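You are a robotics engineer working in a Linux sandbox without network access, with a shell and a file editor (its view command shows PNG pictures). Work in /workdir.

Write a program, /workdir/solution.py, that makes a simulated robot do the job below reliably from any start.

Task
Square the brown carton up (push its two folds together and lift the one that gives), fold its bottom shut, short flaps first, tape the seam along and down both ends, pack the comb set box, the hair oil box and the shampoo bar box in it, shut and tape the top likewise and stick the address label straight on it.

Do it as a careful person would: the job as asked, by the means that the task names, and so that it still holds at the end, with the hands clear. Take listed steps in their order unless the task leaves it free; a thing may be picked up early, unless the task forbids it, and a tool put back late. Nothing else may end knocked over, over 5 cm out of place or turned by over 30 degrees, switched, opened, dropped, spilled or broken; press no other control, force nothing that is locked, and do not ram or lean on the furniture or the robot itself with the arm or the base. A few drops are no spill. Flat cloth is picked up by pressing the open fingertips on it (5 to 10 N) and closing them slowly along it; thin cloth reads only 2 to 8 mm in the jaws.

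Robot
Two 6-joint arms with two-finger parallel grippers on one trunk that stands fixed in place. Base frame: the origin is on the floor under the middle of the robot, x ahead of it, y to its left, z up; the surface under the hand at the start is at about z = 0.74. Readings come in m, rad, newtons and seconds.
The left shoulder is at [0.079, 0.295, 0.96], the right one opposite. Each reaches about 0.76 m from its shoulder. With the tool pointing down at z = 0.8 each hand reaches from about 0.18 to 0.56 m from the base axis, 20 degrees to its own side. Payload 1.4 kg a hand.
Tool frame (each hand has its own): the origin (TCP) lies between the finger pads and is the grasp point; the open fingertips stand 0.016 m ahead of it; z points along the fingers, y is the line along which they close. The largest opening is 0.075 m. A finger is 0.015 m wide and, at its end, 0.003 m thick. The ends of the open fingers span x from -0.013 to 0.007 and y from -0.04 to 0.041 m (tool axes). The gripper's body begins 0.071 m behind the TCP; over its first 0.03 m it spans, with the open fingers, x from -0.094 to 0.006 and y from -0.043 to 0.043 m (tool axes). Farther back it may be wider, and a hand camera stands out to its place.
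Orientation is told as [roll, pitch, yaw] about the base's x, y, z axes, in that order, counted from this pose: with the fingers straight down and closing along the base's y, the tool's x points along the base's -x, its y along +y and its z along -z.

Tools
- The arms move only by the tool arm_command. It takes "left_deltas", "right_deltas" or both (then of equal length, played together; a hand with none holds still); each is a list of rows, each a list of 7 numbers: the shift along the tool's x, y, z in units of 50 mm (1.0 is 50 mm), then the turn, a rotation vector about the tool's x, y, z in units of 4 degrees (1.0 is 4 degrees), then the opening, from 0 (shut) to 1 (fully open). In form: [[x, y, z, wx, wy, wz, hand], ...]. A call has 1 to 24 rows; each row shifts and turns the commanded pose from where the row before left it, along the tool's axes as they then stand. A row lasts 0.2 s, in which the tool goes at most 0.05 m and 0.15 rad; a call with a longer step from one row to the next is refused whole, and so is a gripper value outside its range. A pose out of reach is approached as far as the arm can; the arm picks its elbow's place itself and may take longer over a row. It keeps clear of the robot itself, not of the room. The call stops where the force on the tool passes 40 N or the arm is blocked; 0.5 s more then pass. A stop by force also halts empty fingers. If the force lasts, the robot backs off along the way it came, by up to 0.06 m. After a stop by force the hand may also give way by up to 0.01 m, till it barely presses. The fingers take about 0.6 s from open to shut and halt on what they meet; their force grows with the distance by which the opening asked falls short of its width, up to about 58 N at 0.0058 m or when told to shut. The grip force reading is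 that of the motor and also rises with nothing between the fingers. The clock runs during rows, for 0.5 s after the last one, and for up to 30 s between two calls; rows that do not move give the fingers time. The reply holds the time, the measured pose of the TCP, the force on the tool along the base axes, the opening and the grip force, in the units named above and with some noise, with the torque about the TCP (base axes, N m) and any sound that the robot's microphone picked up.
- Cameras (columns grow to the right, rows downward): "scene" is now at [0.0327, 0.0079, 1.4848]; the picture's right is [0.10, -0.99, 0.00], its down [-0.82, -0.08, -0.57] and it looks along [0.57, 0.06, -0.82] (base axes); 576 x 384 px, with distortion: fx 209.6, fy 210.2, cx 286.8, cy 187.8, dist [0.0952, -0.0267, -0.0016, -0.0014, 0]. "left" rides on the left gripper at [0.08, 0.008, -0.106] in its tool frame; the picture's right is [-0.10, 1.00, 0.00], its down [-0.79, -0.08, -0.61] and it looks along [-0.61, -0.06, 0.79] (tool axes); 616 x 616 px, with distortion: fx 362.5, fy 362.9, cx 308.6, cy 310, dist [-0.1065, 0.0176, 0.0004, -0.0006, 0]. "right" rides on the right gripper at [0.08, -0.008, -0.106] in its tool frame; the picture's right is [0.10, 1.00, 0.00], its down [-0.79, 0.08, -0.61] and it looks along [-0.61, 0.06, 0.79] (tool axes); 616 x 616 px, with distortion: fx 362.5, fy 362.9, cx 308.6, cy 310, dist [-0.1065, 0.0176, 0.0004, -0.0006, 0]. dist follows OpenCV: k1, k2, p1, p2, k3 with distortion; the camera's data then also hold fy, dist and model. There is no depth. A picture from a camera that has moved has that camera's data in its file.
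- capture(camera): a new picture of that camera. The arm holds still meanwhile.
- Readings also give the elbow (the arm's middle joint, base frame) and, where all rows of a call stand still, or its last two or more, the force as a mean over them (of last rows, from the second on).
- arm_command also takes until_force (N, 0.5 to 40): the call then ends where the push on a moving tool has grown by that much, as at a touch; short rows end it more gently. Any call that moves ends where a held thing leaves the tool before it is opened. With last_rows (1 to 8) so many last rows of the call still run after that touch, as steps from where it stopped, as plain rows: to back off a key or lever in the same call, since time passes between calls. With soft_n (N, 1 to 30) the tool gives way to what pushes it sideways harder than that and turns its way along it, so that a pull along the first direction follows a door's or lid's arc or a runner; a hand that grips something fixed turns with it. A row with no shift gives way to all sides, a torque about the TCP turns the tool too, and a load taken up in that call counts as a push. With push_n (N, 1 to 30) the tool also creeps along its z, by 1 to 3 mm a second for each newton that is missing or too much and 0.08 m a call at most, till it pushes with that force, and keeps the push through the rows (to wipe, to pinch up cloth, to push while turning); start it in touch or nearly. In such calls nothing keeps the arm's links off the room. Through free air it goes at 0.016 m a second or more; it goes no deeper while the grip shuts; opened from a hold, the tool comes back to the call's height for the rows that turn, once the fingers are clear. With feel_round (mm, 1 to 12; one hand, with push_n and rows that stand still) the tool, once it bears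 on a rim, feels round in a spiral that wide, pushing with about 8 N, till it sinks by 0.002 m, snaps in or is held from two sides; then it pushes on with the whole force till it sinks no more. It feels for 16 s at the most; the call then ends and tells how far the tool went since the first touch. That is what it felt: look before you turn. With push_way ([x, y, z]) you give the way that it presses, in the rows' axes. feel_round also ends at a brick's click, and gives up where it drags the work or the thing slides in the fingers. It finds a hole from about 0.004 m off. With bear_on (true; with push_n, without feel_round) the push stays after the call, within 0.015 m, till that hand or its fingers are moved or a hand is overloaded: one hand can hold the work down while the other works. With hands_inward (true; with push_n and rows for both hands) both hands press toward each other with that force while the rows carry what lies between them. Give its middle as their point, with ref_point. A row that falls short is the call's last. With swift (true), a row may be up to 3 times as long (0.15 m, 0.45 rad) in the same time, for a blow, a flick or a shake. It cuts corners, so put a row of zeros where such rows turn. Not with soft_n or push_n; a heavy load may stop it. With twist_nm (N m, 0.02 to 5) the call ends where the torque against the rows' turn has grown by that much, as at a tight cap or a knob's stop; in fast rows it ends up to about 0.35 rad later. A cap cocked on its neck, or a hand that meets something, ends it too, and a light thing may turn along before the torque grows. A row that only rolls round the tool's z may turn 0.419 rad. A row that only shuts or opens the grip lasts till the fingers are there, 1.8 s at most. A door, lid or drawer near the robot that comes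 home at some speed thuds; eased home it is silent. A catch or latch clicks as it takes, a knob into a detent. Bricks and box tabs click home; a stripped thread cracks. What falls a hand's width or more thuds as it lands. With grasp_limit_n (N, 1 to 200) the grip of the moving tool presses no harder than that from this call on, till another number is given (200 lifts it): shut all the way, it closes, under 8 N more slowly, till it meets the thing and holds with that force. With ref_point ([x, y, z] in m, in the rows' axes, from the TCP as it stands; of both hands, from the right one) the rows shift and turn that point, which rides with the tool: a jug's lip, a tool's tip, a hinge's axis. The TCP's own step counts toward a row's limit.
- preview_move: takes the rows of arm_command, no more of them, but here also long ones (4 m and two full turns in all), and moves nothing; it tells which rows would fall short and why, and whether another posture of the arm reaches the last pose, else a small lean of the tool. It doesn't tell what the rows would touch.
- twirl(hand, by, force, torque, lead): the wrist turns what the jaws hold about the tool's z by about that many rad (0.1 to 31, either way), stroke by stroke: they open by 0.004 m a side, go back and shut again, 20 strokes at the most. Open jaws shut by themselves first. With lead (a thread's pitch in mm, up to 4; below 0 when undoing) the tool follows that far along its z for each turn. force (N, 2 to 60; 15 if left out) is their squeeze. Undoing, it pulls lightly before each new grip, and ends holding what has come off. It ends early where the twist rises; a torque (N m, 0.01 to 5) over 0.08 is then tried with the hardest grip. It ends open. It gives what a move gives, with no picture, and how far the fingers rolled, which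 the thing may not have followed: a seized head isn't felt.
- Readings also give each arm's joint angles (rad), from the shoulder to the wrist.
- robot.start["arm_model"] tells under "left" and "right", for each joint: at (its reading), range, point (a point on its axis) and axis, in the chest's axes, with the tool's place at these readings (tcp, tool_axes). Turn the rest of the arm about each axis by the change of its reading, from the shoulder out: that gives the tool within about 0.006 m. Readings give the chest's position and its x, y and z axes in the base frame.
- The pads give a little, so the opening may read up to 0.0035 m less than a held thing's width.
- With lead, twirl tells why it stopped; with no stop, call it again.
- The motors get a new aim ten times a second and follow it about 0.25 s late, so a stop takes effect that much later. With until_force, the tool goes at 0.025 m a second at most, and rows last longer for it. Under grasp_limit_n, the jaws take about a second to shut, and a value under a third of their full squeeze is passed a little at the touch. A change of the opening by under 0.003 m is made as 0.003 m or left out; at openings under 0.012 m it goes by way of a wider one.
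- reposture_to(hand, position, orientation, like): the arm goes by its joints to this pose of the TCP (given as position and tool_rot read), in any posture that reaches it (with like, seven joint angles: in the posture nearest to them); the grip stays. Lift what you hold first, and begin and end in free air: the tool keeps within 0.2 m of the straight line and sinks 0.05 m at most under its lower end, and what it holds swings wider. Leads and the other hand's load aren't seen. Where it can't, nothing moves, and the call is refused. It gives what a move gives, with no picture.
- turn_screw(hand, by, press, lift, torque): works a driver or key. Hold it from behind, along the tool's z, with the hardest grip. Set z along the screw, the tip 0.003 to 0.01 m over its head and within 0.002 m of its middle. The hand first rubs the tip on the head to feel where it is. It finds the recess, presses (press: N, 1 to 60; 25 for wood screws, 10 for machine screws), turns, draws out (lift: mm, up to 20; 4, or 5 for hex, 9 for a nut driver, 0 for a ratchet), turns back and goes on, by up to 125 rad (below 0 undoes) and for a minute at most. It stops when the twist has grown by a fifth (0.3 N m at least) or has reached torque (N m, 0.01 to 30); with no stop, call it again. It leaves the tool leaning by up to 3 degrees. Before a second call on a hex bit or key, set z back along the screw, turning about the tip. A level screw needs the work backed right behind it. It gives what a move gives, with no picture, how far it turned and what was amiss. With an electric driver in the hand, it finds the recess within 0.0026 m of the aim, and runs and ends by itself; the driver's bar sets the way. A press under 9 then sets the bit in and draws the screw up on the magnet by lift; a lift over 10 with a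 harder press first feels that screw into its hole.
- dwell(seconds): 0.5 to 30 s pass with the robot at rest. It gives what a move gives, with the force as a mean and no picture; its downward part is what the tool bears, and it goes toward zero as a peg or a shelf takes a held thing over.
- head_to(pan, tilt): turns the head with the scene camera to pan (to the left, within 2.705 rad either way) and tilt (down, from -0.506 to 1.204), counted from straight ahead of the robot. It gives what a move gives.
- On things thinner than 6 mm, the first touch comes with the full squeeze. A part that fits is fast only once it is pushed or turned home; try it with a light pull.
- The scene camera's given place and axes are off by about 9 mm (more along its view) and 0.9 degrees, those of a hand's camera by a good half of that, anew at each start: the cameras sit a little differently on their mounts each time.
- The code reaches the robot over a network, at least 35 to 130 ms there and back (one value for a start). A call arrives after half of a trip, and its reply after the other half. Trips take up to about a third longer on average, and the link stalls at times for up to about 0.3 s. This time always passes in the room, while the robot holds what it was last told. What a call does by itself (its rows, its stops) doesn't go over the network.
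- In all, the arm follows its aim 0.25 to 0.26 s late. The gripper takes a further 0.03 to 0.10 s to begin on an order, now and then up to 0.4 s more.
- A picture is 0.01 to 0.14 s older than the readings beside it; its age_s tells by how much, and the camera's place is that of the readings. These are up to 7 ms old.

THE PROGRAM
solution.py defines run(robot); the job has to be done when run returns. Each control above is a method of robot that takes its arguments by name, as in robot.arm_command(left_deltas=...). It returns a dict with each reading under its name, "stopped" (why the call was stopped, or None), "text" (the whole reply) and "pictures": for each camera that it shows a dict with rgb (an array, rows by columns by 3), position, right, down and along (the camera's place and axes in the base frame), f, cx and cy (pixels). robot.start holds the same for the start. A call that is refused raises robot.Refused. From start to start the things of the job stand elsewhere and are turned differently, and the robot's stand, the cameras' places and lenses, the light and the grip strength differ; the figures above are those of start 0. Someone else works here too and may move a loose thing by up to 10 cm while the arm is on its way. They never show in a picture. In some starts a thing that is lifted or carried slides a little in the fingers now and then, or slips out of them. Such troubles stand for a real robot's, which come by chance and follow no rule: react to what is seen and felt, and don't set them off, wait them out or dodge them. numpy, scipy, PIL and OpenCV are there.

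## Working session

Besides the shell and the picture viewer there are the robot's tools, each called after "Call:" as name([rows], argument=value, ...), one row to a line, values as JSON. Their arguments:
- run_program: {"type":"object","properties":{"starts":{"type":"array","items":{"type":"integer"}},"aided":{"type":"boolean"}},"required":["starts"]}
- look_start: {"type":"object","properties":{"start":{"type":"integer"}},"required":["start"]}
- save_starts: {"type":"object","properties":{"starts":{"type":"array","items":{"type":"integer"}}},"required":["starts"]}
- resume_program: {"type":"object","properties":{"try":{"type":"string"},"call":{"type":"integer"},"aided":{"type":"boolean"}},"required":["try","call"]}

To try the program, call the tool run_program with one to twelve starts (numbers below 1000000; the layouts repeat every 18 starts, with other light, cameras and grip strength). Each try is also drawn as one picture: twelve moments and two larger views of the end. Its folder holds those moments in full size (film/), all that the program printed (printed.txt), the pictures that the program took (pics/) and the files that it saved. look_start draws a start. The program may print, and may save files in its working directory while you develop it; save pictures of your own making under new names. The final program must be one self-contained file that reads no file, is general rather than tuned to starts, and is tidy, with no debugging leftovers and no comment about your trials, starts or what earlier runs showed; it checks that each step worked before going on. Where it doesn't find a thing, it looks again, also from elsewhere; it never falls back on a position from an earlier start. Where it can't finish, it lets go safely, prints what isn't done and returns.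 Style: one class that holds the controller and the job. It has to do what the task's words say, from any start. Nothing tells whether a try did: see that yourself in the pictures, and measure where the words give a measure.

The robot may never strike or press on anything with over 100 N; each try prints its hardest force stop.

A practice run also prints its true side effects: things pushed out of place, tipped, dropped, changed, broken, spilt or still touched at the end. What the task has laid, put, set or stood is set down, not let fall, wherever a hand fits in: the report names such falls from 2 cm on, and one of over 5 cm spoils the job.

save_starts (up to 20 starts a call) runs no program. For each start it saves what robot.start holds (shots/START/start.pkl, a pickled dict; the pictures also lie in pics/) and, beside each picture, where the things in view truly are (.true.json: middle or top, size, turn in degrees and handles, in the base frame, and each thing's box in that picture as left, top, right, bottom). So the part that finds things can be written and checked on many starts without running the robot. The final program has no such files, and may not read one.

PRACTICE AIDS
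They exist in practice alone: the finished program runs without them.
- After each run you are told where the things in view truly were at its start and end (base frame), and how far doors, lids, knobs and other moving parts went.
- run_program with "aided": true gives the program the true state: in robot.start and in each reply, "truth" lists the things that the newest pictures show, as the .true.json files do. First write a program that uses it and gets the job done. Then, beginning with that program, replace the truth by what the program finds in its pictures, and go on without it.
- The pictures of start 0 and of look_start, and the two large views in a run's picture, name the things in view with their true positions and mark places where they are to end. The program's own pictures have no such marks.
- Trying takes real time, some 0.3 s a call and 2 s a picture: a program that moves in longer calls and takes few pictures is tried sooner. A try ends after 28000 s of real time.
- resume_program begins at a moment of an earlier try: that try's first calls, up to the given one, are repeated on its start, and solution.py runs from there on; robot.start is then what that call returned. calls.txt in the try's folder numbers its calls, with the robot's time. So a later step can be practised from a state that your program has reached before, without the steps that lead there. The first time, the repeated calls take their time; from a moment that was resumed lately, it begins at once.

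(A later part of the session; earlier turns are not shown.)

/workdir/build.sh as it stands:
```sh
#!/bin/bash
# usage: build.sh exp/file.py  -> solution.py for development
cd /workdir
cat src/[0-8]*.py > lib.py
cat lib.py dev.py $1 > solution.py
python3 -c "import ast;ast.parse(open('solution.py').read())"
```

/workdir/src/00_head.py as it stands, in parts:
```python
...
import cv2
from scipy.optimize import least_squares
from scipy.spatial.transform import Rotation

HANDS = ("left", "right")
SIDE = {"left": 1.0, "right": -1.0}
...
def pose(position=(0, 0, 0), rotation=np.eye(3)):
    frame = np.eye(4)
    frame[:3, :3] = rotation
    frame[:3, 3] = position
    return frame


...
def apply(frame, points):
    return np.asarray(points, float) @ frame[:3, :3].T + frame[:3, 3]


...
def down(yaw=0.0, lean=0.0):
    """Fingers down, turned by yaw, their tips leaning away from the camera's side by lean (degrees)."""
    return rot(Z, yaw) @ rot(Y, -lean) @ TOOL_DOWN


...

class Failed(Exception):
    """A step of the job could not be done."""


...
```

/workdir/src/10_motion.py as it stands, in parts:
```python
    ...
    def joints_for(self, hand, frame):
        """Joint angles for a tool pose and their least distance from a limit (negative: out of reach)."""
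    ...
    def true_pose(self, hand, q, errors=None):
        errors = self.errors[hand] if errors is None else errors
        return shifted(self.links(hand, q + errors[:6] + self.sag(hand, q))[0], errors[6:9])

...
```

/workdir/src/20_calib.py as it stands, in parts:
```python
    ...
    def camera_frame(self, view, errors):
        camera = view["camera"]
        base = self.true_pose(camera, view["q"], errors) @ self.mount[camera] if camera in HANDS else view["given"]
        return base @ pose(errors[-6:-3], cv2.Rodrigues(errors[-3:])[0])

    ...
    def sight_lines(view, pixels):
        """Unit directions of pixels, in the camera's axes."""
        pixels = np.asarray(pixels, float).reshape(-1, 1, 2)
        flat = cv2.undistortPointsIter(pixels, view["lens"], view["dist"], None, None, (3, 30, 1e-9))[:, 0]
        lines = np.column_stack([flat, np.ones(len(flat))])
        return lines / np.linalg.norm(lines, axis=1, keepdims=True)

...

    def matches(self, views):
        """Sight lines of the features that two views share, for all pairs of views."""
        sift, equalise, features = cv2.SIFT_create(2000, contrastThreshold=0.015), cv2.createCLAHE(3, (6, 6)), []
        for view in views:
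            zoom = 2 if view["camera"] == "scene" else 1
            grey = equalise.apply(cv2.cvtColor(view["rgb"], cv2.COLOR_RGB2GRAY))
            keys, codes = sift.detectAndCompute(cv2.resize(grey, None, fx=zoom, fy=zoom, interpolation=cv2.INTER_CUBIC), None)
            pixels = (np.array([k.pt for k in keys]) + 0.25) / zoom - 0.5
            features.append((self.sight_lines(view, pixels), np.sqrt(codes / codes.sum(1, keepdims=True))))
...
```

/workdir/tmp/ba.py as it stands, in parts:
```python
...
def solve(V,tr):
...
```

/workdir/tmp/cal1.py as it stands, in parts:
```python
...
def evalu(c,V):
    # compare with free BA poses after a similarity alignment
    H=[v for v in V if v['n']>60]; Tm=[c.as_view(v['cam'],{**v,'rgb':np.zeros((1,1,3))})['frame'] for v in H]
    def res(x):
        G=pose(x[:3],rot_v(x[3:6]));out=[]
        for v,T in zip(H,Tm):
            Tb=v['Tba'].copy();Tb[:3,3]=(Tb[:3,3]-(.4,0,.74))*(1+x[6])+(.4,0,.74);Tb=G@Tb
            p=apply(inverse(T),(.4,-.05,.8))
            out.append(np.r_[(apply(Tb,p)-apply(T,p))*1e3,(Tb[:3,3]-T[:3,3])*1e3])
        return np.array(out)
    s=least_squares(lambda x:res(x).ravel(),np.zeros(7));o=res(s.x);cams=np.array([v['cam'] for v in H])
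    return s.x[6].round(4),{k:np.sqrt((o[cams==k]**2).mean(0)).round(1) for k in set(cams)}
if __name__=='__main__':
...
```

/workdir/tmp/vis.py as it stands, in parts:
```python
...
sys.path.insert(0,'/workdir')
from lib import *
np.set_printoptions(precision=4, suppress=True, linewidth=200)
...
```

```bash
cd /workdir; python3 - <<'E'
s=open('/workdir/src/20_calib.py').read()
a=s.index("    def matches(")
s=s[:a]+'''    def tracks(self, views):
        """Features seen in three or more views: for each sighting its view, its feature and its sight line."""
        sift, equalise, lines, codes = cv2.SIFT_create(2000, contrastThreshold=0.015), cv2.createCLAHE(3, (6, 6)), [], []
        for view in views:
            zoom = 2 if view["camera"] == "scene" else 1
            grey = equalise.apply(cv2.cvtColor(view["rgb"], cv2.COLOR_RGB2GRAY))
            keys, code = sift.detectAndCompute(cv2.resize(grey, None, fx=zoom, fy=zoom, interpolation=cv2.INTER_CUBIC), None)
            lines.append(self.sight_lines(view, (np.array([k.pt for k in keys]) + 0.25) / zoom - 0.5))
            codes.append(np.sqrt(code / code.sum(1, keepdims=True)))
        first, links = np.cumsum([0] + [len(c) for c in codes]), [np.zeros((0, 2), int)]
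        for i, j in itertools.combinations(range(len(views)), 2):
            likeness = codes[i] @ codes[j].T
            rows, best = np.arange(len(likeness)), likeness.argmax(1)
            mutual, top = likeness.argmax(0)[best] == rows, likeness[rows, best]
            likeness[rows, best] = 0
            moved = np.linalg.norm(lines[i] - lines[j][best], axis=1) > 0.012
            rows = rows[mutual & moved & (1 - top < 0.64 * (1 - likeness.max(1)))]
            if len(rows) < 12:
                continue
            a, b = lines[i][rows], lines[j][best[rows]]
            inliers = cv2.findEssentialMat(a[:, :2] / a[:, 2:], b[:, :2] / b[:, 2:], np.eye(3), cv2.RANSAC, 0.999, 0.003)[1]
            if inliers is not None and inliers.sum() >= 12:
                rows = rows[inliers[:, 0] > 0]
                links.append(np.column_stack([first[i] + rows, first[j] + best[rows]]))
        links = np.vstack(links)
        feature = connected_components(coo_matrix((np.ones(len(links)), links.T), (first[-1],) * 2), directed=False)[1]
        seen_in = np.repeat(np.arange(len(views)), np.diff(first))
        counts = np.zeros((feature.max() + 1, len(views)), int)
        np.add.at(counts, (feature, seen_in), 1)
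        keep = ((counts.max(1) == 1) & (counts.sum(1) >= 3))[feature]
        return seen_in[keep], np.unique(feature[keep], return_inverse=True)[1], np.vstack(lines)[keep]

    def calibrate(self, views):
        """Find the offsets of joints, arm bases and cameras that make all views agree.

        Returns how many sightings of each camera do agree in the end.
        """
        seen_in, feature, lines = self.tracks(views)
        gather = coo_matrix((np.ones(len(feature)), (feature, np.arange(len(feature))))).tocsr()
        arm_spread = [0.01, 0.012, 0.015, 0.04, 0.03, 0.04] + [0.015] * 3 + [0.004, 0.004, 0.008] + [0.006] * 3
        spread = np.array(arm_spread * 2 + [0.007, 0.007, 0.012] + [0.01] * 3)
        usual = {h: pose((0.38, 0.17 * SIDE[h], 0.85), down()) for h in HANDS}
        usual_q = {h: self.joints_for(h, usual[h])[0] for h in HANDS}

        def split(x):
            return dict(zip(HANDS + ("scene",), np.split(x * spread, [15, 30])))

        def misses(x, weights):
            frames = np.array([self.camera_frame(v, split(x)[v["camera"]]) for v in views])[seen_in]
            origins, along = frames[:, :3, 3], np.einsum("nij,nj->ni", frames[:, :3, :3], lines)
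            across = (np.eye(3) - along[:, :, None] * along[:, None]) * weights[:, None, None] ** 2
            sums = (gather @ across.reshape(-1, 9)).reshape(-1, 3, 3) + 1e-12 * np.eye(3)
            points = np.linalg.solve(sums, (gather @ np.einsum("nij,nj->ni", across, origins))[..., None])[..., 0]
            ranges = np.linalg.norm(points[feature] - origins, axis=1)
            return (points[feature] - origins) / ranges[:, None] - along, ranges

        def residuals(x, trust, ranges):
            drift = [self.true_pose(h, usual_q[h], split(x)[h])[:3, 3] - usual[h][:3, 3] for h in HANDS]
            angles = misses(x, trust / ranges)[0] * trust[:, None]
            return np.concatenate([angles.ravel() / 0.004, x, np.ravel(drift) / 0.005])

        x, trust, ranges = np.zeros(36), np.ones(len(lines)), np.ones(len(lines))
        for scale in (0.06, 0.03, 0.015, 0.008, 0.005, 0.003, 0.003):
            for _ in range(3):
                angles, ranges = misses(x, trust / ranges)
                trust = 1 / (1 + np.sum(angles ** 2, 1) / scale ** 2) * np.where(ranges > 0.12, 1, 1e-3)
            x = least_squares(residuals, x, args=(trust, ranges), max_nfev=2, x_scale=10.0, method="lm").x
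        self.errors = split(x)
        for view in views:
            view["frame"] = self.camera_frame(view, self.errors[view["camera"]])
        for h in HANDS:
            self.aim[h] = self.true_pose(h, self.joints_for(h, self.command[h])[0] - self.drag[h])
        cameras = np.array([v["camera"] for v in views])[seen_in]
        return {c: int(np.sum((trust > 0.5) & (cameras == c))) for c in self.errors}

'''
s=s.replace('''            x = least_squares(residuals, x, args=(trust, ranges), max_nfev=2, x_scale=10.0, method="lm").x
''','''            x = x + newton_step(lambda y: residuals(y, trust, ranges), x)
''')
open('/workdir/src/20_calib.py','w').write(s)
s=open('/workdir/src/00_head.py').read()
s=s.replace("from scipy.optimize import least_squares\n","from scipy.sparse import coo_matrix\nfrom scipy.sparse.csgraph import connected_components\n")
s=s.replace('''class Failed(''','''def newton_step(residuals, x, nudge=1e-4):
    """One Gauss-Newton step towards the least squares of a function."""
    here = residuals(x)
    slopes = np.column_stack([(residuals(x + nudge * e) - here) / nudge for e in np.eye(len(x))])
    return -np.linalg.solve(slopes.T @ slopes, slopes.T @ here)


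class Failed(''')
open('/workdir/src/00_head.py','w').write(s)
E
./build.sh exp/e3.py; cd tmp; sed -i 's/^from lib import \*/from lib import *\nfrom scipy.optimize import least_squares/' vis.py; sed -i "s/{k:np.sqrt/{str(k):np.sqrt/" cal1.py; OMP_NUM_THREADS=1 python3 cal1.py
```

```text
0 7 {'left': 814, 'right': 928, 'scene': 110} 14.0 (np.float64(-0.0001), {'scene': array([1. , 0.8, 0.4, 1. , 0.7, 0.6]), 'right': array([1.3, 2.5, 1.7, 1.6, 2.6, 2. ]), 'left': array([1.4, 1.2, 1.2, 0.9, 1.5, 1.2])})
     [  6.  -1.  -4.  19.  -3. -65.   2.  -1.  -3.   1.  -4.  -6.   4.  -1.   1.]
     [  1. -14.  24. -23.  15.  49.   2.  -2.   5.   5.   3.  -0.   4.   0.  -0.]
0 7 {'left': 583, 'right': 754, 'scene': 91} 16.6 (np.float64(-0.0029), {'scene': array([0.5, 0.6, 0.4, 0.5, 0.6, 0.6]), 'right': array([0.9, 1.2, 1.2, 0.8, 1.4, 1.3]), 'left': array([1.7, 1.6, 1.7, 1.9, 1.8, 1.7])})
     [  2.  -5.  24.  -5.  -1. -70.   4.  -4.   7.   0.  -7.  -3.   5.  -2.  -0.]
     [ -3. -10.   7. -16.  18.  49.  -2.  -1.  -2.   4.   3.   1.   3.   1.   1.]
0 11 {'left': 1889, 'right': 1740, 'scene': 125} 27.1 (np.float64(-0.0027), {'scene': array([0.7, 0.8, 0.4, 1.3, 0.6, 0.8]), 'right': array([1.3, 1.5, 1.1, 1.2, 1.3, 1.1]), 'left': array([2.2, 1.5, 1.5, 2.1, 2.2, 1.7])})
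     [  5.  -4.  20.   4.  -2. -67.   6.  -2.   6.   1.  -8.  -1.   1.  -3.  -1.]
     [  1.   8.  -8. -16.  19.  52.  -4.  -4.   1.   4.   1.   4.   6.   4.   3.]
1 7 {'left': 331, 'right': 176, 'scene': 43} 18.5 (np.float64(0.0111), {'scene': array([1.3, 0.8, 3.9, 3.3, 1.7, 5.1]), 'right': array([1.8, 2.4, 0.9, 4.1, 3.5, 2.2]), 'left': array([2.6, 1.8, 0.7, 3.6, 1.9, 3.8])})
     [  9.   7.  -0.   5.  26. -15.   3.   1.   3.   3.  -0.  -2.  -9.   1.   1.]
     [  3.   0.  11.  89. -21. -15.  24.  -1.  -1.   3.   3. -10.   5.   9.   5.]
1 7 {'left': 747, 'right': 195, 'scene': 59} 16.8 (np.float64(0.0064), {'scene': array([2.1, 1.5, 4. , 3.5, 2.4, 4.9]), 'right': array([2.3, 1.9, 1.6, 4.5, 4.5, 2.2]), 'left': array([2.3, 1.5, 1. , 3.2, 1.4, 4. ])})
     [  3.  -0. -14.  26.  25. -15.   2.  -1.  -4.   3.   2.   0.  -8.   1.   0.]
     [ -4.   7.   2.  91. -27. -24.  22.  -0.   2.   3.  -0.  -5.   3.   9.   5.]
1 11 {'left': 1160, 'right': 626, 'scene': 112} 37.8 (np.float64(0.0112), {'scene': array([2.4, 1.3, 3.9, 4. , 1.9, 4.9]), 'right': array([2.2, 1.9, 1.1, 4.7, 3.3, 2.6]), 'left': array([2.3, 1.4, 0.9, 3.8, 1.4, 3.8])})
     [  1.   2.  -2.  11.  24. -24.   1.  -2.   2.   3.   0.  -1.  -9.   2.   2.]
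     [ -5.   1.  -6. 111. -25. -25.  24.   1.  -5.   4.   4. -10.   6.   7.   3.]
2 7 {'left': 1007, 'right': 427, 'scene': 172} 14.8 (np.float64(0.0094), {'scene': array([1. , 0.6, 1. , 0.8, 0.2, 0.8]), 'right': array([1.2, 1.4, 1.4, 1.5, 2.2, 2.1]), 'left': array([2.4, 1.4, 1.6, 3.1, 2.1, 2. ])})
     [ -7.  16.   1. -35.  16.  36.  -8.   2.   6.   2.  -4.  -3. -10.   3.   1.]
     [ -2.  -7.   8.  -5.  -1. -42.   2.   3.   2.   6.  -2.  13.  -3.  -3.  -6.]
2 7 {'left': 494, 'right': 267, 'scene': 95} 16.5 (np.float64(0.009), {'scene': array([1.3, 1.6, 0.1, 1.5, 0.9, 0.1]), 'right': array([1.5, 1.3, 1.5, 2. , 1.7, 1.4]), 'left': array([1.1, 1.4, 1. , 1.5, 1.6, 1.1])})
     [-7. -0. -4. -7. 14. 42. -6.  1.  1. -2. -3. -2. -6.  4.  3.]
     [ -5.  -9.   5.   1.  -1. -47.   2.   6.  -2.   5.  -1.  11.   1.   0.  -3.]
2 11 {'left': 1830, 'right': 1336, 'scene': 264} 30.2 (np.float64(0.005), {'scene': array([0.6, 0.2, 0.1, 0.6, 0.2, 0.1]), 'right': array([0.8, 0.9, 0.8, 0.9, 1.2, 0.9]), 'left': array([0.8, 0.7, 0.4, 0.7, 0.7, 0.5])})
     [ -0.   4.  -4. -13.  15.  46.  -6.   5.   2.  -2.  -2.  -0.  -5.   4.   3.]
     [  1.  -2.   2.  -3.   0. -40.   0.   3.   0.   6.  -1.  14.   0.  -1.  -4.]
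```

```bash
cd /workdir && ls && cat build.sh && wc -l src/* dev.py exp/* && cat src/00_head.py src/10_motion.py
```

```text
build.sh
dev.py
exp
lib.py
p.sh
pics
runs
shots
solution.py
src
start0
tmp
#!/bin/bash
# usage: build.sh exp/file.py  -> solution.py for development
cd /workdir
cat src/[0-8]*.py > lib.py
cat lib.py dev.py $1 > solution.py
python3 -c "import ast;ast.parse(open('solution.py').read())"
   88 src/00_head.py
  162 src/10_motion.py
  126 src/20_calib.py
   48 dev.py
   25 exp/e1.py
   26 exp/e2.py
   23 exp/e3.py
  498 total
"""Square up, fold, tape, pack and label a brown carton with two arms."""
import itertools

import numpy as np
import cv2
from scipy.sparse import coo_matrix
from scipy.sparse.csgraph import connected_components
from scipy.spatial.transform import Rotation

HANDS = ("left", "right")
SIDE = {"left": 1.0, "right": -1.0}
TOOL_DOWN = np.diag([-1.0, 1.0, -1.0])
X, Y, Z = np.eye(3)
JOINT_LOW = np.array([-2.583, -1.536, 0.035, -1.536, 0.035, -2.059])
JOINT_HIGH = np.array([3.019, 2.059, 3.054, 1.536, 3.107, 2.059])
FULL_OPENING = 0.075
TIP = np.array([-0.002, 0.0, 0.016])
JOINT_FLEX = np.array([0, 0.0012, 0, 0.0075, 0.016, 0.016])
JOINT_FRICTION = np.array([0.004, 0.010, 0.010, 0.007, 0.007, 0.006])


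def unit(v):
    v = np.asarray(v, float)
    return v / np.linalg.norm(v)


def rot(axis, degrees):
    return Rotation.from_rotvec(unit(axis) * np.radians(degrees)).as_matrix()


def pose(position=(0, 0, 0), rotation=np.eye(3)):
    frame = np.eye(4)
    frame[:3, :3] = rotation
    frame[:3, 3] = position
    return frame


def inverse(frame):
    return pose(-frame[:3, :3].T @ frame[:3, 3], frame[:3, :3].T)


def apply(frame, points):
    return np.asarray(points, float) @ frame[:3, :3].T + frame[:3, 3]


def shifted(frame, shift):
    return pose(frame[:3, 3] + np.asarray(shift, float), frame[:3, :3])


def turn_between(a, b):
    """Rotation vector, in the axes of frame a, that turns it into frame b."""
    return Rotation.from_matrix(a[:3, :3].T @ b[:3, :3]).as_rotvec()


def blend(a, b, t):
    turn = Rotation.from_rotvec(turn_between(a, b) * t).as_matrix()
    return pose(a[:3, 3] + t * (b[:3, 3] - a[:3, 3]), a[:3, :3] @ turn)


def tool_axes(fingers, camera_side):
    """Tool rotation with z along `fingers` and x (the camera's side) towards `camera_side`."""
    z = unit(fingers)
    x = unit(np.asarray(camera_side, float) - z * np.dot(z, camera_side))
    return np.column_stack([x, np.cross(z, x), z])


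def down(yaw=0.0, lean=0.0):
    """Fingers down, turned by yaw, their tips leaning away from the camera's side by lean (degrees)."""
    return rot(Z, yaw) @ rot(Y, -lean) @ TOOL_DOWN


def tip_at(point, rotation):
    """Tool pose that puts the fingertips at a point."""
    return pose(np.asarray(point, float) - rotation @ TIP, rotation)


def newton_step(residuals, x, nudge=1e-4):
    """One Gauss-Newton step towards the least squares of a function."""
    here = residuals(x)
    slopes = np.column_stack([(residuals(x + nudge * e) - here) / nudge for e in np.eye(len(x))])
    return -np.linalg.solve(slopes.T @ slopes, slopes.T @ here)


class Failed(Exception):
    """A step of the job could not be done."""


class CartonPacker:
    def __init__(self, robot):
        self.robot = robot
        self.state = robot.start
        self.chest = np.array(self.state["chest position"], float)
        self.command = {h: self.reading(h) for h in HANDS}
        self.aim = dict(self.command)
        self.opening = {h: min(1.0, self.state[h + "_gripper_width"] / FULL_OPENING) for h in HANDS}
        self.errors = {"left": np.zeros(15), "right": np.zeros(15), "scene": np.zeros(6)}
        self.mount = {h: inverse(self.command[h]) @ self.given_frame(self.state["pictures"][h]) for h in HANDS}
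        self.drag = {h: np.zeros(6) for h in HANDS}

    # ------------------------------------------------------------------ kinematics

    def reading(self, hand):
        turn = Rotation.from_euler("xyz", self.state[hand + "_tool_rot"]).as_matrix()
        return pose(self.state[hand + "_position"], turn @ TOOL_DOWN)

    def force(self, hand):
        return np.array(self.state[hand + "_contact_force"], float)

    def width(self, hand):
        return self.state[hand + "_gripper_width"]

    def links(self, hand, q):
        """Tool pose for joint angles, with a point and the axis of every joint."""
        side = SIDE[hand]
        offsets = ((0.06, 0.3 * side, 0), (0.02, 0, 0), (0, 0, 0.264), (-0.06, 0, 0.245), (0, 0, -0.074), (0, 0, 0))
        local_axes = (-side * Z, Y, Y, Y, side * X, side * Z)
        point, turn, points, axes = self.chest, np.eye(3), [], []
        for offset, axis, angle in zip(offsets, local_axes, q - (0, 0, 0, np.pi, np.pi / 2, 0)):
            point = point + turn @ offset
            points.append(point)
            axes.append(turn @ axis)
            turn = turn @ cv2.Rodrigues(axis * angle)[0]
        turn = turn @ TOOL_DOWN
        return pose(point + turn @ (0.044, 0, 0.1663), turn), np.array(points), np.array(axes)

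    def joints_for(self, hand, frame):
        """Joint angles for a tool pose and their least distance from a limit (negative: out of reach)."""
        side = SIDE[hand]
        wrist = apply(frame, (-0.044, 0, -0.1663)) - self.chest - (0.06, 0.3 * side, 0)
        azimuth = np.arctan2(wrist[1], wrist[0])
        c, s = np.cos(azimuth), np.sin(azimuth)
        m = np.array([[c, s, 0], [-s, c, 0], [0, 0, 1]]) @ frame[:3, :3] @ TOOL_DOWN
        pitch = np.pi + np.arctan2(m[0, 2], m[2, 2])
        if pitch > 1.7 * np.pi:
            pitch -= 2 * np.pi
        sway = -np.arcsin(np.clip(m[1, 2], -1, 1))
        roll = np.arctan2(m[1, 0], m[1, 1])
        out = np.hypot(wrist[0], wrist[1]) - 0.02 - 0.074 * np.sin(pitch)
        up = wrist[2] - 0.074 * np.cos(pitch)
        upper, fore = 0.264, np.hypot(0.245, 0.06)
        cosine = (out ** 2 + up ** 2 - upper ** 2 - fore ** 2) / (2 * upper * fore)
        bend = np.arccos(np.clip(cosine, -1, 1))
        shoulder = np.arctan2(out, up) - np.arctan2(fore * np.sin(bend), upper + fore * np.cos(bend))
        elbow = bend + np.arctan2(0.06, 0.245)
        q = np.array([-side * azimuth, shoulder, elbow, pitch - shoulder - elbow, np.pi / 2 + side * sway, side * roll])
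        margin = min(np.min(q - JOINT_LOW), np.min(JOINT_HIGH - q), 4 * (0.985 - cosine))
        return q, margin

    def sag(self, hand, q):
        """How far the hand's weight bends each joint beyond its reading."""
        frame, points, axes = self.links(hand, q)
        torques = np.cross(apply(frame, (-0.04, 0, -0.13)) - points, (0, 0, -11.0))
        return JOINT_FLEX * np.sum(torques * axes, axis=1)

    def true_pose(self, hand, q, errors=None):
        errors = self.errors[hand] if errors is None else errors
        return shifted(self.links(hand, q + errors[:6] + self.sag(hand, q))[0], errors[6:9])

    def motor_angles(self, hand, frame):
        """Joint readings at which the tool truly has this pose."""
        q = self.joints_for(hand, shifted(frame, -self.errors[hand][6:9]))[0]
        return q - self.errors[hand][:6] - self.sag(hand, q)

    def tool(self, hand):
        return self.true_pose(hand, self.joints_for(hand, self.reading(hand))[0])

    def reach(self, hand, frames):
        """The least margin to the joints' limits over these tool poses."""
        worst = np.inf
        for frame in frames:
            q, margin = self.joints_for(hand, shifted(frame, -self.errors[hand][6:9]))
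            q = q - self.errors[hand][:6]
            worst = min(worst, margin, np.min(q - JOINT_LOW), np.min(JOINT_HIGH - q))
        return worst

    # ------------------------------------------------------------------ motion

    def call(self, name, **arguments):
        reply = getattr(self.robot, name)(**arguments)
        if "time_s" in reply:
            self.state = reply
        return reply

    def move(self, left=None, right=None, speed=1.0, **options):
        """Lead the hands through poses; an entry is a pose, an opening in m, or a pair of both."""
        paths = {h: p if isinstance(p, list) else [p] for h, p in zip(HANDS, (left, right)) if p is not None}
        rows = {h: [] for h in paths}
        at = {h: (self.aim[h], self.opening[h]) for h in paths}
        for i in range(max(map(len, paths.values()))):
            goals, count = {}, 1
            for h, path in paths.items():
                entry = path[min(i, len(path) - 1)]
                if not isinstance(entry, tuple):
                    entry = (entry, None) if isinstance(entry, np.ndarray) else (at[h][0], entry)
                opening = at[h][1] if entry[1] is None else np.clip(entry[1] / FULL_OPENING, 0, 1)
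                goals[h] = (entry[0], opening)
                distance = np.linalg.norm(entry[0][:3, 3] - at[h][0][:3, 3])
                angle = np.linalg.norm(turn_between(at[h][0], entry[0]))
                count = max(count, int(np.ceil(max(distance / 0.035, angle / 0.11) / speed - 1e-6)))
            for h in paths:
                rows[h] += [(blend(at[h][0], goals[h][0], (k + 1) / count), goals[h][1]) for k in range(count)]
            at = goals
        return self.play(rows, **options)

    def play(self, rows, **options):
        """Send rows of (pose, opening); returns why the motion was stopped, or None."""
        for first in range(0, len(next(iter(rows.values()))), 24):
            deltas = {}
            for h, listed in rows.items():
                deltas[h + "_deltas"] = []
                before = self.motor_angles(h, self.aim[h])
                for frame, opening in listed[first:first + 24]:
                    q = self.motor_angles(h, frame)
                    self.drag[h] = np.clip(self.drag[h] + 2 * (q - before), -JOINT_FRICTION, JOINT_FRICTION)
                    deltas[h + "_deltas"].append(self.row(h, q + self.drag[h], opening))
                    self.aim[h], self.opening[h], before = frame, opening, q
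            stopped = self.call("arm_command", **deltas, **options)["stopped"]
            if stopped:
                for h in rows:
                    self.command[h], self.aim[h], self.drag[h] = self.reading(h), self.tool(h), np.zeros(6)
                return stopped
        return None

    def row(self, hand, q, opening):
        """The row that takes the commanded pose to these joint readings."""
        frame = self.links(hand, np.clip(q, JOINT_LOW + 0.002, JOINT_HIGH - 0.002))[0]
        shift = apply(inverse(self.command[hand]), frame[:3, 3])
        turn = turn_between(self.command[hand], frame)
        part = 1 / max(1.0, np.linalg.norm(shift) / 0.049, np.linalg.norm(turn) / 0.148)
        self.command[hand] = blend(self.command[hand], frame, part)
        return [float(v) for v in (*(part * shift / 0.05), *(part * np.degrees(turn) / 4), opening)]

    def miss(self, hand):
        """Where the fingertips are, counted from where they are meant to be."""
        return apply(self.tool(hand), TIP) - apply(self.aim[hand], TIP)

    def settle(self, *hands, tolerance=0.0012):
        """In free air, take up what the joints' friction has left of the last motion."""
        for _ in range(4):
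            off = [h for h in hands if np.linalg.norm(self.miss(h)) > tolerance]
            if not off:
                return
            deltas = {}
            for h in off:
                wanted = self.motor_angles(h, self.aim[h])
                lag = wanted - self.joints_for(h, self.reading(h))[0]
                self.drag[h] = np.clip(self.drag[h] + lag, -JOINT_FRICTION - 0.03, JOINT_FRICTION + 0.03)
                deltas[h + "_deltas"] = [self.row(h, wanted + self.drag[h], self.opening[h])]
            self.call("arm_command", **deltas)
```

```bash
cd /workdir && cat src/20_calib.py dev.py && cat exp/e3.py && cat tmp/vis.py tmp/mont.py tmp/fake.py
```

```text
    # ------------------------------------------------------------------ cameras

    @staticmethod
    def given_frame(picture):
        u, _, v = np.linalg.svd(np.column_stack([picture["right"], picture["down"], picture["along"]]))
        return pose(picture["position"], u @ v)

    def look(self, camera):
        return self.as_view(camera, self.call("capture", camera=camera)["pictures"][camera])

    def as_view(self, camera, picture):
        view = {"camera": camera, "rgb": np.asarray(picture["rgb"], np.uint8), "given": self.given_frame(picture),
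                "dist": np.array(picture.get("dist", np.zeros(5)), float),
                "lens": np.array([[picture["f"], 0, picture["cx"]], [0, picture.get("fy", picture["f"]), picture["cy"]], [0, 0, 1]])}
        if camera in HANDS:
            view["q"] = self.joints_for(camera, view["given"] @ inverse(self.mount[camera]))[0]
        view["frame"] = self.camera_frame(view, self.errors[camera])
        return view

    def camera_frame(self, view, errors):
        camera = view["camera"]
        base = self.true_pose(camera, view["q"], errors) @ self.mount[camera] if camera in HANDS else view["given"]
        return base @ pose(errors[-6:-3], cv2.Rodrigues(errors[-3:])[0])

    @staticmethod
    def project(view, points):
        """Pixels of points; NaN for those behind or far beside the camera."""
        local = apply(inverse(view["frame"]), points)
        with np.errstate(divide="ignore", invalid="ignore"):
            x, y = local[..., 0] / local[..., 2], local[..., 1] / local[..., 2]
            r2 = np.where((local[..., 2] > 0.01) & (x * x + y * y < 3.2), x * x + y * y, np.nan)
        k1, k2, p1, p2, k3 = view["dist"]
        radial = 1 + r2 * (k1 + r2 * (k2 + r2 * k3))
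        bent = np.stack([x * radial + 2 * p1 * x * y + p2 * (r2 + 2 * x * x), y * radial + p1 * (r2 + 2 * y * y) + 2 * p2 * x * y], -1)
        return bent * np.diag(view["lens"])[:2] + view["lens"][:2, 2]

    @staticmethod
    def sight_lines(view, pixels):
        """Unit directions of pixels, in the camera's axes."""
        pixels = np.asarray(pixels, float).reshape(-1, 1, 2)
        flat = cv2.undistortPointsIter(pixels, view["lens"], view["dist"], None, None, (3, 30, 1e-9))[:, 0]
        lines = np.column_stack([flat, np.ones(len(flat))])
        return lines / np.linalg.norm(lines, axis=1, keepdims=True)

    def on_level(self, view, pixels, height):
        """Where pixels lie if they show things at this height."""
        lines = self.sight_lines(view, pixels) @ view["frame"][:3, :3].T
        return view["frame"][:3, 3] + lines * ((height - view["frame"][2, 3]) / np.minimum(lines[:, 2:], -1e-3))

    # ------------------------------------------------------------------ self-calibration

    def tracks(self, views):
        """Features seen in three or more views: for each sighting its view, its feature and its sight line."""
        sift, equalise, lines, codes = cv2.SIFT_create(2000, contrastThreshold=0.015), cv2.createCLAHE(3, (6, 6)), [], []
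        for view in views:
            zoom = 2 if view["camera"] == "scene" else 1
            grey = equalise.apply(cv2.cvtColor(view["rgb"], cv2.COLOR_RGB2GRAY))
            keys, code = sift.detectAndCompute(cv2.resize(grey, None, fx=zoom, fy=zoom, interpolation=cv2.INTER_CUBIC), None)
            lines.append(self.sight_lines(view, (np.array([k.pt for k in keys]) + 0.25) / zoom - 0.5))
            codes.append(np.sqrt(code / code.sum(1, keepdims=True)))
        first, links = np.cumsum([0] + [len(c) for c in codes]), [np.zeros((0, 2), int)]
        for i, j in itertools.combinations(range(len(views)), 2):
            likeness = codes[i] @ codes[j].T
            rows, best = np.arange(len(likeness)), likeness.argmax(1)
            mutual, top = likeness.argmax(0)[best] == rows, likeness[rows, best]
            likeness[rows, best] = 0
            moved = np.linalg.norm(lines[i] - lines[j][best], axis=1) > 0.012
            rows = rows[mutual & moved & (1 - top < 0.64 * (1 - likeness.max(1)))]
            if len(rows) < 12:
                continue
            a, b = lines[i][rows], lines[j][best[rows]]
            inliers = cv2.findEssentialMat(a[:, :2] / a[:, 2:], b[:, :2] / b[:, 2:], np.eye(3), cv2.RANSAC, 0.999, 0.003)[1]
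            if inliers is not None and inliers.sum() >= 12:
                rows = rows[inliers[:, 0] > 0]
                links.append(np.column_stack([first[i] + rows, first[j] + best[rows]]))
        links = np.vstack(links)
        feature = connected_components(coo_matrix((np.ones(len(links)), links.T), (first[-1],) * 2), directed=False)[1]
        seen_in = np.repeat(np.arange(len(views)), np.diff(first))
        counts = np.zeros((feature.max() + 1, len(views)), int)
        np.add.at(counts, (feature, seen_in), 1)
        keep = ((counts.max(1) == 1) & (counts.sum(1) >= 3))[feature]
        return seen_in[keep], np.unique(feature[keep], return_inverse=True)[1], np.vstack(lines)[keep]

    def calibrate(self, views):
        """Find the offsets of joints, arm bases and cameras that make all views agree.

        Returns how many sightings of each camera do agree in the end.
        """
        seen_in, feature, lines = self.tracks(views)
        gather = coo_matrix((np.ones(len(feature)), (feature, np.arange(len(feature))))).tocsr()
        arm_spread = [0.01, 0.012, 0.015, 0.04, 0.03, 0.04] + [0.015] * 3 + [0.004, 0.004, 0.008] + [0.006] * 3
        spread = np.array(arm_spread * 2 + [0.007, 0.007, 0.012] + [0.01] * 3)
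        usual = {h: pose((0.38, 0.17 * SIDE[h], 0.85), down()) for h in HANDS}
        usual_q = {h: self.joints_for(h, usual[h])[0] for h in HANDS}

        def split(x):
            return dict(zip(HANDS + ("scene",), np.split(x * spread, [15, 30])))

        def misses(x, weights):
            frames = np.array([self.camera_frame(v, split(x)[v["camera"]]) for v in views])[seen_in]
            origins, along = frames[:, :3, 3], np.einsum("nij,nj->ni", frames[:, :3, :3], lines)
            across = (np.eye(3) - along[:, :, None] * along[:, None]) * weights[:, None, None] ** 2
            sums = (gather @ across.reshape(-1, 9)).reshape(-1, 3, 3) + 1e-12 * np.eye(3)
            points = np.linalg.solve(sums, (gather @ np.einsum("nij,nj->ni", across, origins))[..., None])[..., 0]
            ranges = np.linalg.norm(points[feature] - origins, axis=1)
            return (points[feature] - origins) / ranges[:, None] - along, ranges

        def residuals(x, trust, ranges):
            drift = [self.true_pose(h, usual_q[h], split(x)[h])[:3, 3] - usual[h][:3, 3] for h in HANDS]
            angles = misses(x, trust / ranges)[0] * trust[:, None]
            return np.concatenate([angles.ravel() / 0.004, x, np.ravel(drift) / 0.005])

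        x, trust, ranges = np.zeros(36), np.ones(len(lines)), np.ones(len(lines))
        for scale in (0.06, 0.03, 0.015, 0.008, 0.005, 0.003, 0.003):
            for _ in range(3):
                angles, ranges = misses(x, trust / ranges)
                trust = 1 / (1 + np.sum(angles ** 2, 1) / scale ** 2) * np.where(ranges > 0.12, 1, 1e-3)
            x = x + newton_step(lambda y: residuals(y, trust, ranges), x)
        self.errors = split(x)
        for view in views:
            view["frame"] = self.camera_frame(view, self.errors[view["camera"]])
        for h in HANDS:
            self.aim[h] = self.true_pose(h, self.joints_for(h, self.command[h])[0] - self.drag[h])
        cameras = np.array([v["camera"] for v in views])[seen_in]
        return {c: int(np.sum((trust > 0.5) & (cameras == c))) for c in self.errors}

# development wrapper: logging, resume state
import pickle, time, os, sys
np.set_printoptions(precision=4, suppress=True, linewidth=200)
class Dev(CartonPacker):
    verbose=True
    def __init__(s, robot):
        s.n=0; s.log=[]
        super().__init__(robot)
    def call(s,name,**k):
        t=time.time()
        r=super().call(name,**k); s.n+=1
        s.log.append((s.n,name,k,{a:b for a,b in r.items() if a not in('pictures',)},{h:s.aim[h].copy() for h in HANDS}))
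        if 'truth' in r and r['truth']: s.truth={x['name']:x for x in r['truth']}
        if s.verbose and name=='arm_command':
            for h in HANDS:
                if h+'_deltas' in k:
                    T=s.tool(h)
                    print(f"#{s.n} {h[0]} t={r['time_s']} aim",s.aim[h][:3,3].round(3),'err',((T[:3,3]-s.aim[h][:3,3])*1000).round(1),np.degrees(T[:3,:3]@turn_between(s.aim[h],T)).round(1),'F',r[h+'_contact_force'],'w',r[h+'_gripper_width'],r[h+'_grasp_force'],(r['stopped'] or '')[:75])
            for l in r['text'].split('\n'):
                if not any(l.startswith(p) for p in('time_s','left_','right_','chest','head pan','left joints allow','right joints allow','stopped in','stops so far')): print('   TEXT',l)
        return r
    def play(s,rows,**o):
        for h,l in rows.items():
            m=[s.joints_for(h,f)[1] for f,_ in l]
            if min(m)<0:
                i=int(np.argmin(m)); print('!!! UNREACHABLE',h,'row',i,'of',len(m),round(min(m),3),l[i][0][:3,3],s.joints_for(h,l[i][0])[0].round(2))
                if getattr(s,'strict',True): raise Failed('unreachable')
        return super().play(rows,**o)
    def cap(s,c):
        r=s.call('capture',camera=c); return r['pictures'][c]
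    def tell(s,*names,cam='scene'):
        if cam: s.cap(cam)
        out=[]
        for n,t in getattr(s,'truth',{}).items():
            if 'now' in t: out.append(f"{n.replace('brown carton ','').replace(' flap','')}={t['now']:.0f}")
            elif n=='brown carton' or any(k in n for k in names): out.append(f"{n} {t.get('centre')} yaw {t.get('yaw')} tilt {t.get('tilt')}")
        print(f'   #{s.n} TRUTH','; '.join(sorted(out)))
    def mark(s,name):
        d={k:v for k,v in s.__dict__.items() if k not in('robot','log','state')}
        pickle.dump(d,open(f'mark_{name}.pkl','wb')); print(f'=== MARK {name} at call {s.n}')
    def load(s,path):
        s.__dict__.update(pickle.load(open(path,'rb')))
    def done(s):
        pickle.dump(s.log,open('log.pkl','wb'))
def run(robot):
    c=Dev(robot)
    try: experiment(c)
    finally: c.done()
def experiment(c):
    c.verbose=False
    rng=np.random.default_rng(1)
    T=c.truth={x['name']:x for x in c.state['truth']}
    K=np.array(T['brown carton inside']['top'])+(.045,0,0); K[2]=.74
    park={'left':pose((.22,.22,1.0),down(0,10)),'right':pose((.2,-.45,1.0),down(0,10))}
    c.move(left=park['left'],right=park['right']); c.cap('scene')
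    for h in HANDS:
        n=0
        while n<26:
            p=np.array([rng.uniform(.25,K[0]+.1),rng.uniform(-.2,.2) if h=='left' else rng.uniform(-.45,.08),rng.uniform(.87,1.05)])
            R=rot(Z,rng.uniform(-60,60))@rot(Y,-rng.uniform(-10,70))@down(rng.uniform(-110,110))
            P=pose(p,R); cam=apply(P,(.08,0,-.106)); ax=R@unit((-.4,0,.9))
            if ax[2]>-.4: continue
            hit=cam+ax*(.74-cam[2])/ax[2]
            if np.linalg.norm(hit-K-(.03,.05 if h=='left' else -.1,0))>.17: continue
            path=[blend(c.aim[h],P,t) for t in np.linspace(0,1,12)]
            if c.reach(h,path)<.1: continue
            pts=np.array([apply(f,[(.08,0,-.106),(-.044,0,-.166),(-.09,0,-.07)]) for f in path]).reshape(-1,3)
            if pts[:,2].min()<.88 or pts[:,1].max()>.3 or ((pts[:,0]<.2)&(pts[:,2]<1.0)).any() or (h=='right' and pts[:,1].max()>.09): continue
            c.move(**{h:P}); c.cap(h); n+=1
            if n%4==0: c.cap('scene')
        c.move(**{h:park[h]})
import sys,json,pickle,numpy as np,cv2
sys.path.insert(0,'/workdir')
from lib import *
from scipy.optimize import least_squares
np.set_printoptions(precision=4, suppress=True, linewidth=200)
def load(f):
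    d=json.load(open(f.replace('.png','.json'))); d['rgb']=cv2.imread(f)[:,:,::-1].copy()
    for k in('position','right','down','along','dist'): d[k]=np.array(d[k],float)
    return d
def camT(d):
    R=np.column_stack([d['right'],d['down'],d['along']]); u,_,v=np.linalg.svd(R); return pose(d['position'],u@v)
def Kof(d): return np.array([[d['f'],0,d['cx']],[0,d['fy'],d['cy']],[0,0,1.]])
def proj(d,P,T=None):
    Q=apply(inverse(camT(d) if T is None else T),np.atleast_2d(P))
    uv=cv2.projectPoints(Q,np.zeros(3),np.zeros(3),Kof(d),d['dist'])[0][:,0]
    uv[(Q[:,2]<.01)|(np.hypot(Q[:,0],Q[:,1])>1.9*Q[:,2])]=np.nan
    return uv
def boxedges(T,s):
    s=np.array(s)/2; E=[]
    for ax in range(3):
        for a in(-1,1):
            for b in(-1,1):
                p=np.zeros(3);p[(ax+1)%3]=a;p[(ax+2)%3]=b;q=p.copy();p[ax]=-1;q[ax]=1
                E.append(apply(T,[p*s,q*s]))
    return E
def draw(im,d,E,col=(0,255,0),T=None,k=1):
    for a,b in E:
        uv=(proj(d,np.linspace(a,b,12),T)+.5)*k-.5
        for p,q in zip(uv[:-1],uv[1:]):
            if np.isfinite(p).all() and np.isfinite(q).all(): cv2.line(im,tuple((p*16).astype(int)),tuple((q*16).astype(int)),col,1,cv2.LINE_AA,4)
def truth0(n):
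    import glob;T={}
    for f in glob.glob(f'/workdir/shots/{n}/pics/*.true.json'):
        for t in json.load(open(f))['things']: T[t['name']]=t
    return T
def save(ims,cols=3,out='/workdir/tmp/m.png'):
    h=max(i.shape[0] for i in ims);w=max(i.shape[1] for i in ims)
    W=np.zeros((h*((len(ims)+cols-1)//cols),w*cols,3),np.uint8)
    for i,im in enumerate(ims): W[i//cols*h:i//cols*h+im.shape[0],i%cols*w:i%cols*w+im.shape[1]]=im
    cv2.imwrite(out,W[:,:,::-1])
import sys,glob
from PIL import Image, ImageDraw
def mont(files,out='/workdir/tmp/m.png',cols=3,w=616,flip=True):
    ims=[]
    for f in files:
        im=Image.open(f).convert('RGB')
        if flip and ('left' in f or 'right' in f): im=im.rotate(180)
        im=im.resize((w,int(w*im.size[1]/im.size[0])),Image.LANCZOS)
        ImageDraw.Draw(im).text((4,4),f.split('/')[-1],fill='yellow'); ims.append(im)
    rows=(len(ims)+cols-1)//cols
    hs=[max(i.size[1] for i in ims[r*cols:(r+1)*cols]) for r in range(rows)]
    W=Image.new('RGB',(cols*w,sum(hs)))
    for i,im in enumerate(ims): W.paste(im,((i%cols)*w,sum(hs[:i//cols])))
    W.save(out)
if __name__=='__main__':
    mont(sys.argv[3:],cols=int(sys.argv[1]),w=int(sys.argv[2]))
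# dry run of solution.py against a kinematic dummy, to catch unreachable poses and typos
import sys,pickle,runpy,numpy as np,os
from scipy.spatial.transform import Rotation as Ro
os.makedirs('/tmp/fake',exist_ok=True); os.chdir('/tmp/fake')
class Fake:
    Refused=Exception
    def __init__(s,n):
        s.start=pickle.load(open(f'/workdir/shots/{n}/start.pkl','rb')); import glob,json; s.start['truth']=[t for f in glob.glob(f'/workdir/shots/{n}/pics/*.true.json') for t in json.load(open(f))['things']]; s.st=dict(s.start); s.st['text']='time_s'
    def arm_command(s,**k):
        s.st=dict(s.st)
        for h in('left','right'):
            R0=np.diag([-1.,1,-1]);p=np.array(s.st[h+'_position']);R=Ro.from_euler('xyz',s.st[h+'_tool_rot']).as_matrix()@R0
            for r in k.get(h+'_deltas',[]):
                p=p+R@np.array(r[:3])*.05; R=R@Ro.from_rotvec(np.radians(np.array(r[3:6])*4)).as_matrix(); s.st[h+'_gripper_width']=r[6]*.075
            s.st[h+'_position']=list(p); s.st[h+'_tool_rot']=list(Ro.from_matrix(R@R0).as_euler('xyz'))
        return s.st
    def capture(s,camera): return dict(stopped=None,text='',pictures={camera:s.start['pictures'][camera]})
    def __getattr__(s,n): return lambda **k:s.st
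g=runpy.run_path('/workdir/solution.py'); g['Dev'].verbose=False; g['Dev'].strict=False
g['run'](Fake(int(sys.argv[1]) if len(sys.argv)>1 else 0))
```

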